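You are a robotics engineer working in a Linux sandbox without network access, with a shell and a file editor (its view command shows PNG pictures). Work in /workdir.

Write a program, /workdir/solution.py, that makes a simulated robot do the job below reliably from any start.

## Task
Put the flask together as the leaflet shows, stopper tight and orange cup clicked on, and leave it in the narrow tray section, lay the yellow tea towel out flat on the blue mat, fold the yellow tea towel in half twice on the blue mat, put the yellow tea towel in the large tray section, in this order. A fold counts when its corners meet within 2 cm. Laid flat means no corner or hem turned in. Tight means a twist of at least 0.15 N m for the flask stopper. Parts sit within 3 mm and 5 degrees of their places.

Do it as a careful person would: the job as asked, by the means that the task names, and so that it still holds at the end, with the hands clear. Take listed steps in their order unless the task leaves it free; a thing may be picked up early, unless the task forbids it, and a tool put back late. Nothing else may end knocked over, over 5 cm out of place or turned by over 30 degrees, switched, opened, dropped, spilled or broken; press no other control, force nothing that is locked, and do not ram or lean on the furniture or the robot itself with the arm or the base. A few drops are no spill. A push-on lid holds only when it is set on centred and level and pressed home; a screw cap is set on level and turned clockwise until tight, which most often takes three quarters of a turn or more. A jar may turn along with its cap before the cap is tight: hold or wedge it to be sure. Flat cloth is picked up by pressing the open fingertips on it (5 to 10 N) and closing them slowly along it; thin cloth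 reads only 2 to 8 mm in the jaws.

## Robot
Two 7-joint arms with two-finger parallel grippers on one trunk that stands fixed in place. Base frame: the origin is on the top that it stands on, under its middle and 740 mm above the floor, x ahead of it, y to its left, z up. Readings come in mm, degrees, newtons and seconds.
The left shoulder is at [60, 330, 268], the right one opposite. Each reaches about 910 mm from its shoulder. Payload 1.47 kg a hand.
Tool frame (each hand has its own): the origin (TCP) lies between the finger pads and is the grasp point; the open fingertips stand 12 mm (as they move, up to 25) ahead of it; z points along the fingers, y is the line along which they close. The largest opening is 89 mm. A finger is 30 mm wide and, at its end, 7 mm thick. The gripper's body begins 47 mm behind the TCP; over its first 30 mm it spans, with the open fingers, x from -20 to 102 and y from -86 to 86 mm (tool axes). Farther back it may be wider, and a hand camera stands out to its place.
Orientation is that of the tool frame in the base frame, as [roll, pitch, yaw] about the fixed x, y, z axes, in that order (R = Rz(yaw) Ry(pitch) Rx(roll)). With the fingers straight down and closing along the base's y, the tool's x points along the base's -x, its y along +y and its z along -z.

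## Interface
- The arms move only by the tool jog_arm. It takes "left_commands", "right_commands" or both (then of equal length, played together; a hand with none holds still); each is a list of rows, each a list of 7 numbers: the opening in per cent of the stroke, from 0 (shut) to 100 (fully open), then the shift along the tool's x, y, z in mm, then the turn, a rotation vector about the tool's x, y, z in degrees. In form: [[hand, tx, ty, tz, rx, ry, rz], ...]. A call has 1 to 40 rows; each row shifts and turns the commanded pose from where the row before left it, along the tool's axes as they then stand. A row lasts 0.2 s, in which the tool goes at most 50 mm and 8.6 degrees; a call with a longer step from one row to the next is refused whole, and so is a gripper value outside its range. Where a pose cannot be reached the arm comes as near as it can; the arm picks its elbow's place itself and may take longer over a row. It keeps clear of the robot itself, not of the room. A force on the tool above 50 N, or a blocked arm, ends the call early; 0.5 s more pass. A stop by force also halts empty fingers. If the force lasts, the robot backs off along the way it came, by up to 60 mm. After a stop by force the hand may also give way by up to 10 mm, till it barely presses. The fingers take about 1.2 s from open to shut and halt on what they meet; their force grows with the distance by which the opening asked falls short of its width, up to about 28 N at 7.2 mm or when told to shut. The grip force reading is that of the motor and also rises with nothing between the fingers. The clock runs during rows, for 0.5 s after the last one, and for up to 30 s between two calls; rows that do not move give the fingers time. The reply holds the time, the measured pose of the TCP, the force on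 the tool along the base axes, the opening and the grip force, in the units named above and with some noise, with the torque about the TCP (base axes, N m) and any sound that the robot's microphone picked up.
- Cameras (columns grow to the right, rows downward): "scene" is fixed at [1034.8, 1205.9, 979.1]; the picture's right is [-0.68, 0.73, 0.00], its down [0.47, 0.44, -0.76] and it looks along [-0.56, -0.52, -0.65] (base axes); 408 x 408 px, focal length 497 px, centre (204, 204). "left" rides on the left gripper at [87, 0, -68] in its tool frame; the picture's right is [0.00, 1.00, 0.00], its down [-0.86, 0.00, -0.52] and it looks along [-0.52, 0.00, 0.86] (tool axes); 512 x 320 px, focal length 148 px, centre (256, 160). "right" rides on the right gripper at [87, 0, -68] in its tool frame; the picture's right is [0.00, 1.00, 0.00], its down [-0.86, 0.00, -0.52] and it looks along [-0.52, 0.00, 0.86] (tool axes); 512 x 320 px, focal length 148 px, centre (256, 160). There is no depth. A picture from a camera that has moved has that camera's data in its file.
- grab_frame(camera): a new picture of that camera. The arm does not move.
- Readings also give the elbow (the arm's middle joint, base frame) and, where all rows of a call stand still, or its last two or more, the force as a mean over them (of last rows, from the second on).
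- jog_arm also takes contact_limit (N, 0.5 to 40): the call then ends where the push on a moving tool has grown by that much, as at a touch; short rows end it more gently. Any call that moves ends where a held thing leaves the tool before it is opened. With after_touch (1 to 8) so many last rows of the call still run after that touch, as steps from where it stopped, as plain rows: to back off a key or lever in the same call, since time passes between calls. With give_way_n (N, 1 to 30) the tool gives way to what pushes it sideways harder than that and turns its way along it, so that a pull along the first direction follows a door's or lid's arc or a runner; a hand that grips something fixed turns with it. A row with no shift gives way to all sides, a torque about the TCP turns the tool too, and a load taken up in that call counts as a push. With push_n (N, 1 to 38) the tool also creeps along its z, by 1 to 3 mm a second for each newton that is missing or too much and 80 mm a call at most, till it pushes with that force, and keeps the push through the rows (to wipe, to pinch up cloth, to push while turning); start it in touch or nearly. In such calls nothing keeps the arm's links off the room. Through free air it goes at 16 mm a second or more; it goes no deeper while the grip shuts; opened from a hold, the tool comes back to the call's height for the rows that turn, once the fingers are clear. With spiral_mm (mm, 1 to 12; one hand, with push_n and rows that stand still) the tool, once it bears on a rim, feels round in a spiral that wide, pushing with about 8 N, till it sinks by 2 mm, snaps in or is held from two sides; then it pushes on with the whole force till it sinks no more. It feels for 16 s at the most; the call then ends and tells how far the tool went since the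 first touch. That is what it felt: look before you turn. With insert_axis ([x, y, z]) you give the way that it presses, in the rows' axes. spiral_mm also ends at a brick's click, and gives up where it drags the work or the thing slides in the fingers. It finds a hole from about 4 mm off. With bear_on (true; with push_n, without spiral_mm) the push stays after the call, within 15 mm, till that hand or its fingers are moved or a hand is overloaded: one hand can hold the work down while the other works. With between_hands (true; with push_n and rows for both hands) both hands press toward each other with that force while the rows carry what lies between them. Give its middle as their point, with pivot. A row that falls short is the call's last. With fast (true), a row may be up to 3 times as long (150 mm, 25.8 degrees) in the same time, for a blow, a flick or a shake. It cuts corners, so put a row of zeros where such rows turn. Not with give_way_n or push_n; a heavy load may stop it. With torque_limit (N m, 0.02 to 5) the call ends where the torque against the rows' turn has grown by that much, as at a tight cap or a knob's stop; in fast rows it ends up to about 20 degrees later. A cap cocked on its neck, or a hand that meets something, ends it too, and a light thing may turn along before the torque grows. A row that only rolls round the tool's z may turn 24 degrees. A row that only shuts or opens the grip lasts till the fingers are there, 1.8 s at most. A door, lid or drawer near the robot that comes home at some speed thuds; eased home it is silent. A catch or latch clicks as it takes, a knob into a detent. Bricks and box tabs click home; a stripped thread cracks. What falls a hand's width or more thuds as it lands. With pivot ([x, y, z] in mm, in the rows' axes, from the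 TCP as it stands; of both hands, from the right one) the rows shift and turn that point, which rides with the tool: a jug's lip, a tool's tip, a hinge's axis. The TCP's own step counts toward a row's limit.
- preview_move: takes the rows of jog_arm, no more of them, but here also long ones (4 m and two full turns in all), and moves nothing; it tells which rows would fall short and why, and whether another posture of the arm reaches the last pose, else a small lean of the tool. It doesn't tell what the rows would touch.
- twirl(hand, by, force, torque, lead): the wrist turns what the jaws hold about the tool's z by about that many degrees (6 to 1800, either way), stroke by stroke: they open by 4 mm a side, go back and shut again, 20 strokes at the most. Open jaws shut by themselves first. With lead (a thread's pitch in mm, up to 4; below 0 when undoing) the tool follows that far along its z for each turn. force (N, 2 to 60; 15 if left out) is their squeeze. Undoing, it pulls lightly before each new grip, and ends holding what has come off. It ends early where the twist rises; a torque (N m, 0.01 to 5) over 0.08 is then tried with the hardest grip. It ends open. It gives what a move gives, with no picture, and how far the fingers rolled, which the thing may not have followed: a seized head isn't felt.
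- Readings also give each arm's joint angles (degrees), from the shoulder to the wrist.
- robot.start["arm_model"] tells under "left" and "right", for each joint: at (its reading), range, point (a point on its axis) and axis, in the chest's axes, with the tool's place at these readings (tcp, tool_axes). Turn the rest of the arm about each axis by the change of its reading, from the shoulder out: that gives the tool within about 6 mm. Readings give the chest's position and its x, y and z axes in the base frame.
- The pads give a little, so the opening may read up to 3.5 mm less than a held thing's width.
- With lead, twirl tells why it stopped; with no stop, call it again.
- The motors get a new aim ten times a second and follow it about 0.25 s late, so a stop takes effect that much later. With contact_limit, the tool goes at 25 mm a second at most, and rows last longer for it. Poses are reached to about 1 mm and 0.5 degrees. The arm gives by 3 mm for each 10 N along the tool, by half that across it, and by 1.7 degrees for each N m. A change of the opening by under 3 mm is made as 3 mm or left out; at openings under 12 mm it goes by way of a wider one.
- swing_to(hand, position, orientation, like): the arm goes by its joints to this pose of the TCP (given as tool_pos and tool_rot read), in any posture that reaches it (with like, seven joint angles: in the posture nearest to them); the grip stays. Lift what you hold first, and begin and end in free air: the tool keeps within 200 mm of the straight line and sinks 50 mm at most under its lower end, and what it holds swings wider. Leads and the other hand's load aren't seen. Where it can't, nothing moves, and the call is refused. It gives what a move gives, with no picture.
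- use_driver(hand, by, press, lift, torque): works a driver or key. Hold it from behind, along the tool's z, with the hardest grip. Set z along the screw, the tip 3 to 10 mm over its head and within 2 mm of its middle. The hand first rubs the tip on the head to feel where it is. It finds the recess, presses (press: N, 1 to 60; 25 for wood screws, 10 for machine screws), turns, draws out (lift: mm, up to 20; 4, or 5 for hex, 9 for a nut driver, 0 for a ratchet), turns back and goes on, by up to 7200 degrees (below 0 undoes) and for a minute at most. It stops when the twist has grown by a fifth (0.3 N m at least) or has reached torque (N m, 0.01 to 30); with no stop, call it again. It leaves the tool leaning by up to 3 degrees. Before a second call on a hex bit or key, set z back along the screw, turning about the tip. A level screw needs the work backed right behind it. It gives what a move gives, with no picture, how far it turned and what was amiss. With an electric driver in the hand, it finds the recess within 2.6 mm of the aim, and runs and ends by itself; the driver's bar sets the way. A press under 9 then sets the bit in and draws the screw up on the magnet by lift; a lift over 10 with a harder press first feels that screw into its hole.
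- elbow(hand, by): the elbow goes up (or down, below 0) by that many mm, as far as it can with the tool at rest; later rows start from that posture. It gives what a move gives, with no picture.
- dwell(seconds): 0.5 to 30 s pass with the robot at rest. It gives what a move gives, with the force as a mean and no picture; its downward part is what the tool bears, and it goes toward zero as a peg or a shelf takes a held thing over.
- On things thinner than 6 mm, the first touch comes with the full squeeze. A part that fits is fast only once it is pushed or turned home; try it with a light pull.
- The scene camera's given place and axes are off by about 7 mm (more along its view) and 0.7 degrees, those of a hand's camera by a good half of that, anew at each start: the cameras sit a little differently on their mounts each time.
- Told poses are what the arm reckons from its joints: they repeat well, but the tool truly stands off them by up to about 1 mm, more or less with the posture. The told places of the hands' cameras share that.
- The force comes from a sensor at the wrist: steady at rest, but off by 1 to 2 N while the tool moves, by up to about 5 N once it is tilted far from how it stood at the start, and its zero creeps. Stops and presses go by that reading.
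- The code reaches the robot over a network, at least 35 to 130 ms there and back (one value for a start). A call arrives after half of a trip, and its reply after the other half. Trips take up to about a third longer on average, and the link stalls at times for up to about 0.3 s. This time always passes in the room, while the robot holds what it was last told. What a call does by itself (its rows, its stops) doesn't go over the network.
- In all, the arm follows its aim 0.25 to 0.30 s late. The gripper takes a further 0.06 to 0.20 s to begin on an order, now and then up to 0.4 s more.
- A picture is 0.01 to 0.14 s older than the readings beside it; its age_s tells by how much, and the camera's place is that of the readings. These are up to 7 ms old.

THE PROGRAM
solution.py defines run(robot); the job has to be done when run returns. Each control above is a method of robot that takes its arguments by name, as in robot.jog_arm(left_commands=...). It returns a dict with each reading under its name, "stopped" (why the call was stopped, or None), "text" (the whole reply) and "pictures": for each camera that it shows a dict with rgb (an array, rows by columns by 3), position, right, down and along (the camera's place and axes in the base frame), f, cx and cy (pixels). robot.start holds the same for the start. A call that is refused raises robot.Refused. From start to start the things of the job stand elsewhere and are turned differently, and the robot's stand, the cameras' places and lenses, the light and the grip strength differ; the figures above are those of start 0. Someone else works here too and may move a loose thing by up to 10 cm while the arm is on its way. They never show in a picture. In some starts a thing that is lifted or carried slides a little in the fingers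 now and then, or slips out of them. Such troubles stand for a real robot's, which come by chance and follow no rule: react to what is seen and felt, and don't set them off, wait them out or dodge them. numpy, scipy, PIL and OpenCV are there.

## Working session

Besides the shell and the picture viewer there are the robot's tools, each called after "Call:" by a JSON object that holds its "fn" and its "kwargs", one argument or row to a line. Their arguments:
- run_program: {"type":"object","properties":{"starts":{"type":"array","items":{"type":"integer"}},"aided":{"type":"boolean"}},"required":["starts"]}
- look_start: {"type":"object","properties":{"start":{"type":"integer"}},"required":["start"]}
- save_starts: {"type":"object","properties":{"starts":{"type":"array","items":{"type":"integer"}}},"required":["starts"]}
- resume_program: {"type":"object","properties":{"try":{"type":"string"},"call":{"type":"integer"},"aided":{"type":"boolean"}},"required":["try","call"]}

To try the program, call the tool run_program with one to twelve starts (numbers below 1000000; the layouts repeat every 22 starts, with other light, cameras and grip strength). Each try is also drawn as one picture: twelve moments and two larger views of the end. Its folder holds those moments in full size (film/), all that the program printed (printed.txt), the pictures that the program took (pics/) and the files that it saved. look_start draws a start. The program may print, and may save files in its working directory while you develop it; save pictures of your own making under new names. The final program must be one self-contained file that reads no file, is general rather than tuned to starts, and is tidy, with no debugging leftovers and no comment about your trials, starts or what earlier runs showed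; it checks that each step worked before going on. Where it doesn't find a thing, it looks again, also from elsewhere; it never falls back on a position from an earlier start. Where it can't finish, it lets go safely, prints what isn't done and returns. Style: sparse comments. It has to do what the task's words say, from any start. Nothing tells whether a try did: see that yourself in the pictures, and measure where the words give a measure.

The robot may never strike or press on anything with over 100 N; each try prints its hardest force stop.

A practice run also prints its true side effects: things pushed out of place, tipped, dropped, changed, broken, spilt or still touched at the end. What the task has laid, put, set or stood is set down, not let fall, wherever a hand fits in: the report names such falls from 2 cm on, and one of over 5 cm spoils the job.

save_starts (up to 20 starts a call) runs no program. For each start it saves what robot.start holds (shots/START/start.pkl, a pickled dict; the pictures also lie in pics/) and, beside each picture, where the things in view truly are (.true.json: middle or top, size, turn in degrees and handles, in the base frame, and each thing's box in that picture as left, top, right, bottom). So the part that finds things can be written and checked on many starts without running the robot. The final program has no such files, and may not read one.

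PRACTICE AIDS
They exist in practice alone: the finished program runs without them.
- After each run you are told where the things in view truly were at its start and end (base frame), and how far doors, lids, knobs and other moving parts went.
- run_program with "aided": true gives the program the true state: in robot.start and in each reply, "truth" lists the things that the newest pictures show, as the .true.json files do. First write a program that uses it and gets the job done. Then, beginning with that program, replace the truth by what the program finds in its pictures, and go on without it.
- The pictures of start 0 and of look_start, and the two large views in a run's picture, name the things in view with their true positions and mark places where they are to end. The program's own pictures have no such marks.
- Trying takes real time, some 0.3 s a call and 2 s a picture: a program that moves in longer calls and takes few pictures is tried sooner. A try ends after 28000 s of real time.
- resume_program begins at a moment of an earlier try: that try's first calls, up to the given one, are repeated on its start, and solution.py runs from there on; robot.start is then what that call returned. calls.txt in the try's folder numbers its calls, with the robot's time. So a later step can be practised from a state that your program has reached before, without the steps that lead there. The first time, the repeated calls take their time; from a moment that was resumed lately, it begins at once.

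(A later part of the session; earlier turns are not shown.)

Call:
{"fn": "resume_program", "kwargs": {
  "try": "067_start145",
  "call": 1,
  "aided": false
}}

```text
start 145: the program ran to its end; ended at 98 s after 54 calls; force stops 0; side effects: flask is still touched; picture: runs/073_start145/film.png
truly, at the start (base frame, mm): narrow tray section top [175.0, 823.0, 6.0], turned 93.0 degrees; flask body middle [120.0, 658.0, 68.0], turned -94.0 degrees; tea strainer middle [450.0, 644.0, 21.0], turned -120.0 degrees; white cup middle [319.0, 632.0, 20.0], turned 102.0 degrees; flask stopper middle [393.0, 649.0, 16.0], turned 77.0 degrees; orange cup middle [201.0, 645.0, 26.0], turned 98.0 degrees; yellow tea towel middle [289.0, 390.0, 20.0], its own corners [[330.0, 377.0, 2.0], [289.0, 297.0, 3.0], [311.0, 383.0, 42.0], [320.0, 551.0, 2.0]], 26% lying open; blue mat top [267.0, 327.0, 1.0], turned 90.0 degrees; large tray section top [344.0, 832.0, 6.0], turned 93.0 degrees; flask leaflet middle [-86.0, 649.0, 133.0], turned 90.0 degrees; green shorts middle [281.0, -72.0, 30.0], its own corners (two of the hem, then the upper outer ends) [[232.0, -30.0, 1.0], [252.0, -138.0, 1.0], [270.0, -158.0, 35.0], [178.0, -68.0, 2.0]], the middle of its top edge [308.0, -154.0, 49.0], 23% lying open; picnic tray middle [302.0, 830.0, 14.0], turned 93.0 degrees
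truly, at the end (base frame, mm): narrow tray section top [175.0, 823.0, 6.0], turned 93.0 degrees; flask body middle [434.0, 202.0, 69.0], turned -173.0 degrees; tea strainer middle [450.0, 644.0, 21.0], turned -120.0 degrees; white cup middle [319.0, 632.0, 20.0], turned 102.0 degrees; flask stopper middle [393.0, 649.0, 16.0], turned 77.0 degrees; orange cup middle [201.0, 645.0, 26.0], turned 98.0 degrees; yellow tea towel middle [289.0, 390.0, 20.0], its own corners [[330.0, 377.0, 2.0], [289.0, 297.0, 3.0], [311.0, 383.0, 42.0], [320.0, 551.0, 2.0]], 26% lying open; blue mat top [267.0, 327.0, 1.0], turned 90.0 degrees; large tray section top [344.0, 832.0, 6.0], turned 93.0 degrees; picnic tray middle [302.0, 830.0, 14.0], turned 93.0 degrees; green shorts middle [281.0, -72.0, 30.0], its own corners (two of the hem, then the upper outer ends) [[232.0, -30.0, 1.0], [252.0, -138.0, 1.0], [270.0, -158.0, 35.0], [178.0, -68.0, 2.0]], the middle of its top edge [308.0, -154.0, 49.0], 23% lying open
68.7 swing_to None [329.9, -120.4, 299.9] 88.8 [38.3, -27.0, -0.4, 130.8, -0.1, 76.0, -11.9]
72.5 swing_to None [469.3, 5.0, 209.8] 88.8 [10.5, 23.5, 1.2, 122.9, 91.1, 88.6, -146.5]
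74.5 jog_arm None [447.5, 128.0, 65.2] 88.8 [20.0, 48.8, 8.5, 109.2, 102.3, 78.5, -159.9]
78.0 jog_arm None [435.3, 196.0, 64.9] 88.8 [25.3, 52.0, 12.1, 103.0, 107.3, 72.2, -159.1]
80.2 jog_arm None [435.2, 195.9, 65.1] 57.5 [25.3, 52.0, 12.1, 103.1, 107.4, 72.2, -159.2]
81.1 swing_to None [435.3, 195.9, 65.1] 57.5 [25.3, 52.0, 12.1, 103.1, 107.4, 72.2, -159.2]
ended by TimeoutError()
neck [433.62209863 201.93899418] drawn back False
```

```bash
cd /workdir && cp old/final_v9.py solution.py && python3 -m py_compile solution.py && grep -c "^def run" solution.py; grep -nE "open\(|pickle|truth|TimeoutError|print\(|^PATIENCE" solution.py; diff old/final_v3.py solution.py
```

```text
1
1163:PATIENCE = 3600     # seconds after which nothing new is begun
1651:        print(f'Not finished: {undone} ({why}).')
107a108,110
>                 if q[5] < -45:      # flipped over, the wrist holds the same pose far from its stop
>                     q[4:] = wrap(q[4] + 180), -q[5], q[6] + 180
>                     continue
898a902
> HAND_SIZE = np.array([122.0, 172.0])
910a915
>         self.drawn_back = False
940a946,957
>     def make_room(self, xy):
>         """Draw the held flask back from a part that stands close to it; tell whether the left hand fits in there."""
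>         if self.neck is None:
>             return True
>         along = direction(HOLD_HEADING)
>         if dist(xy, self.neck) < 130 and (xy - self.neck) @ along > 20 and not self.drawn_back:
>             before = self.arms.pos(RIGHT)
>             self.arms.shift([RIGHT], UP * 4, at(-75 * along, 0), UP * -4, step=8, hold=3)
>             moved = (self.arms.pos(RIGHT) - before)[:2]
>             self.spot, self.neck, self.drawn_back = self.spot + moved, self.neck + moved, True
>         return dist(xy, self.neck) > 110
> 
943c960
<             if part in self.places:
---
>             if part in self.places and self.make_room(self.places[part]):
958a976,977
>             if self.neck is not None:
>                 gaps.append(Box(xy + 41 * direction(yaw), HAND_SIZE, yaw).outside(self.neck) - BODY.width / 2)
1144c1163
< PATIENCE = 1500     # seconds after which nothing new is begun
---
> PATIENCE = 3600     # seconds after which nothing new is begun
```

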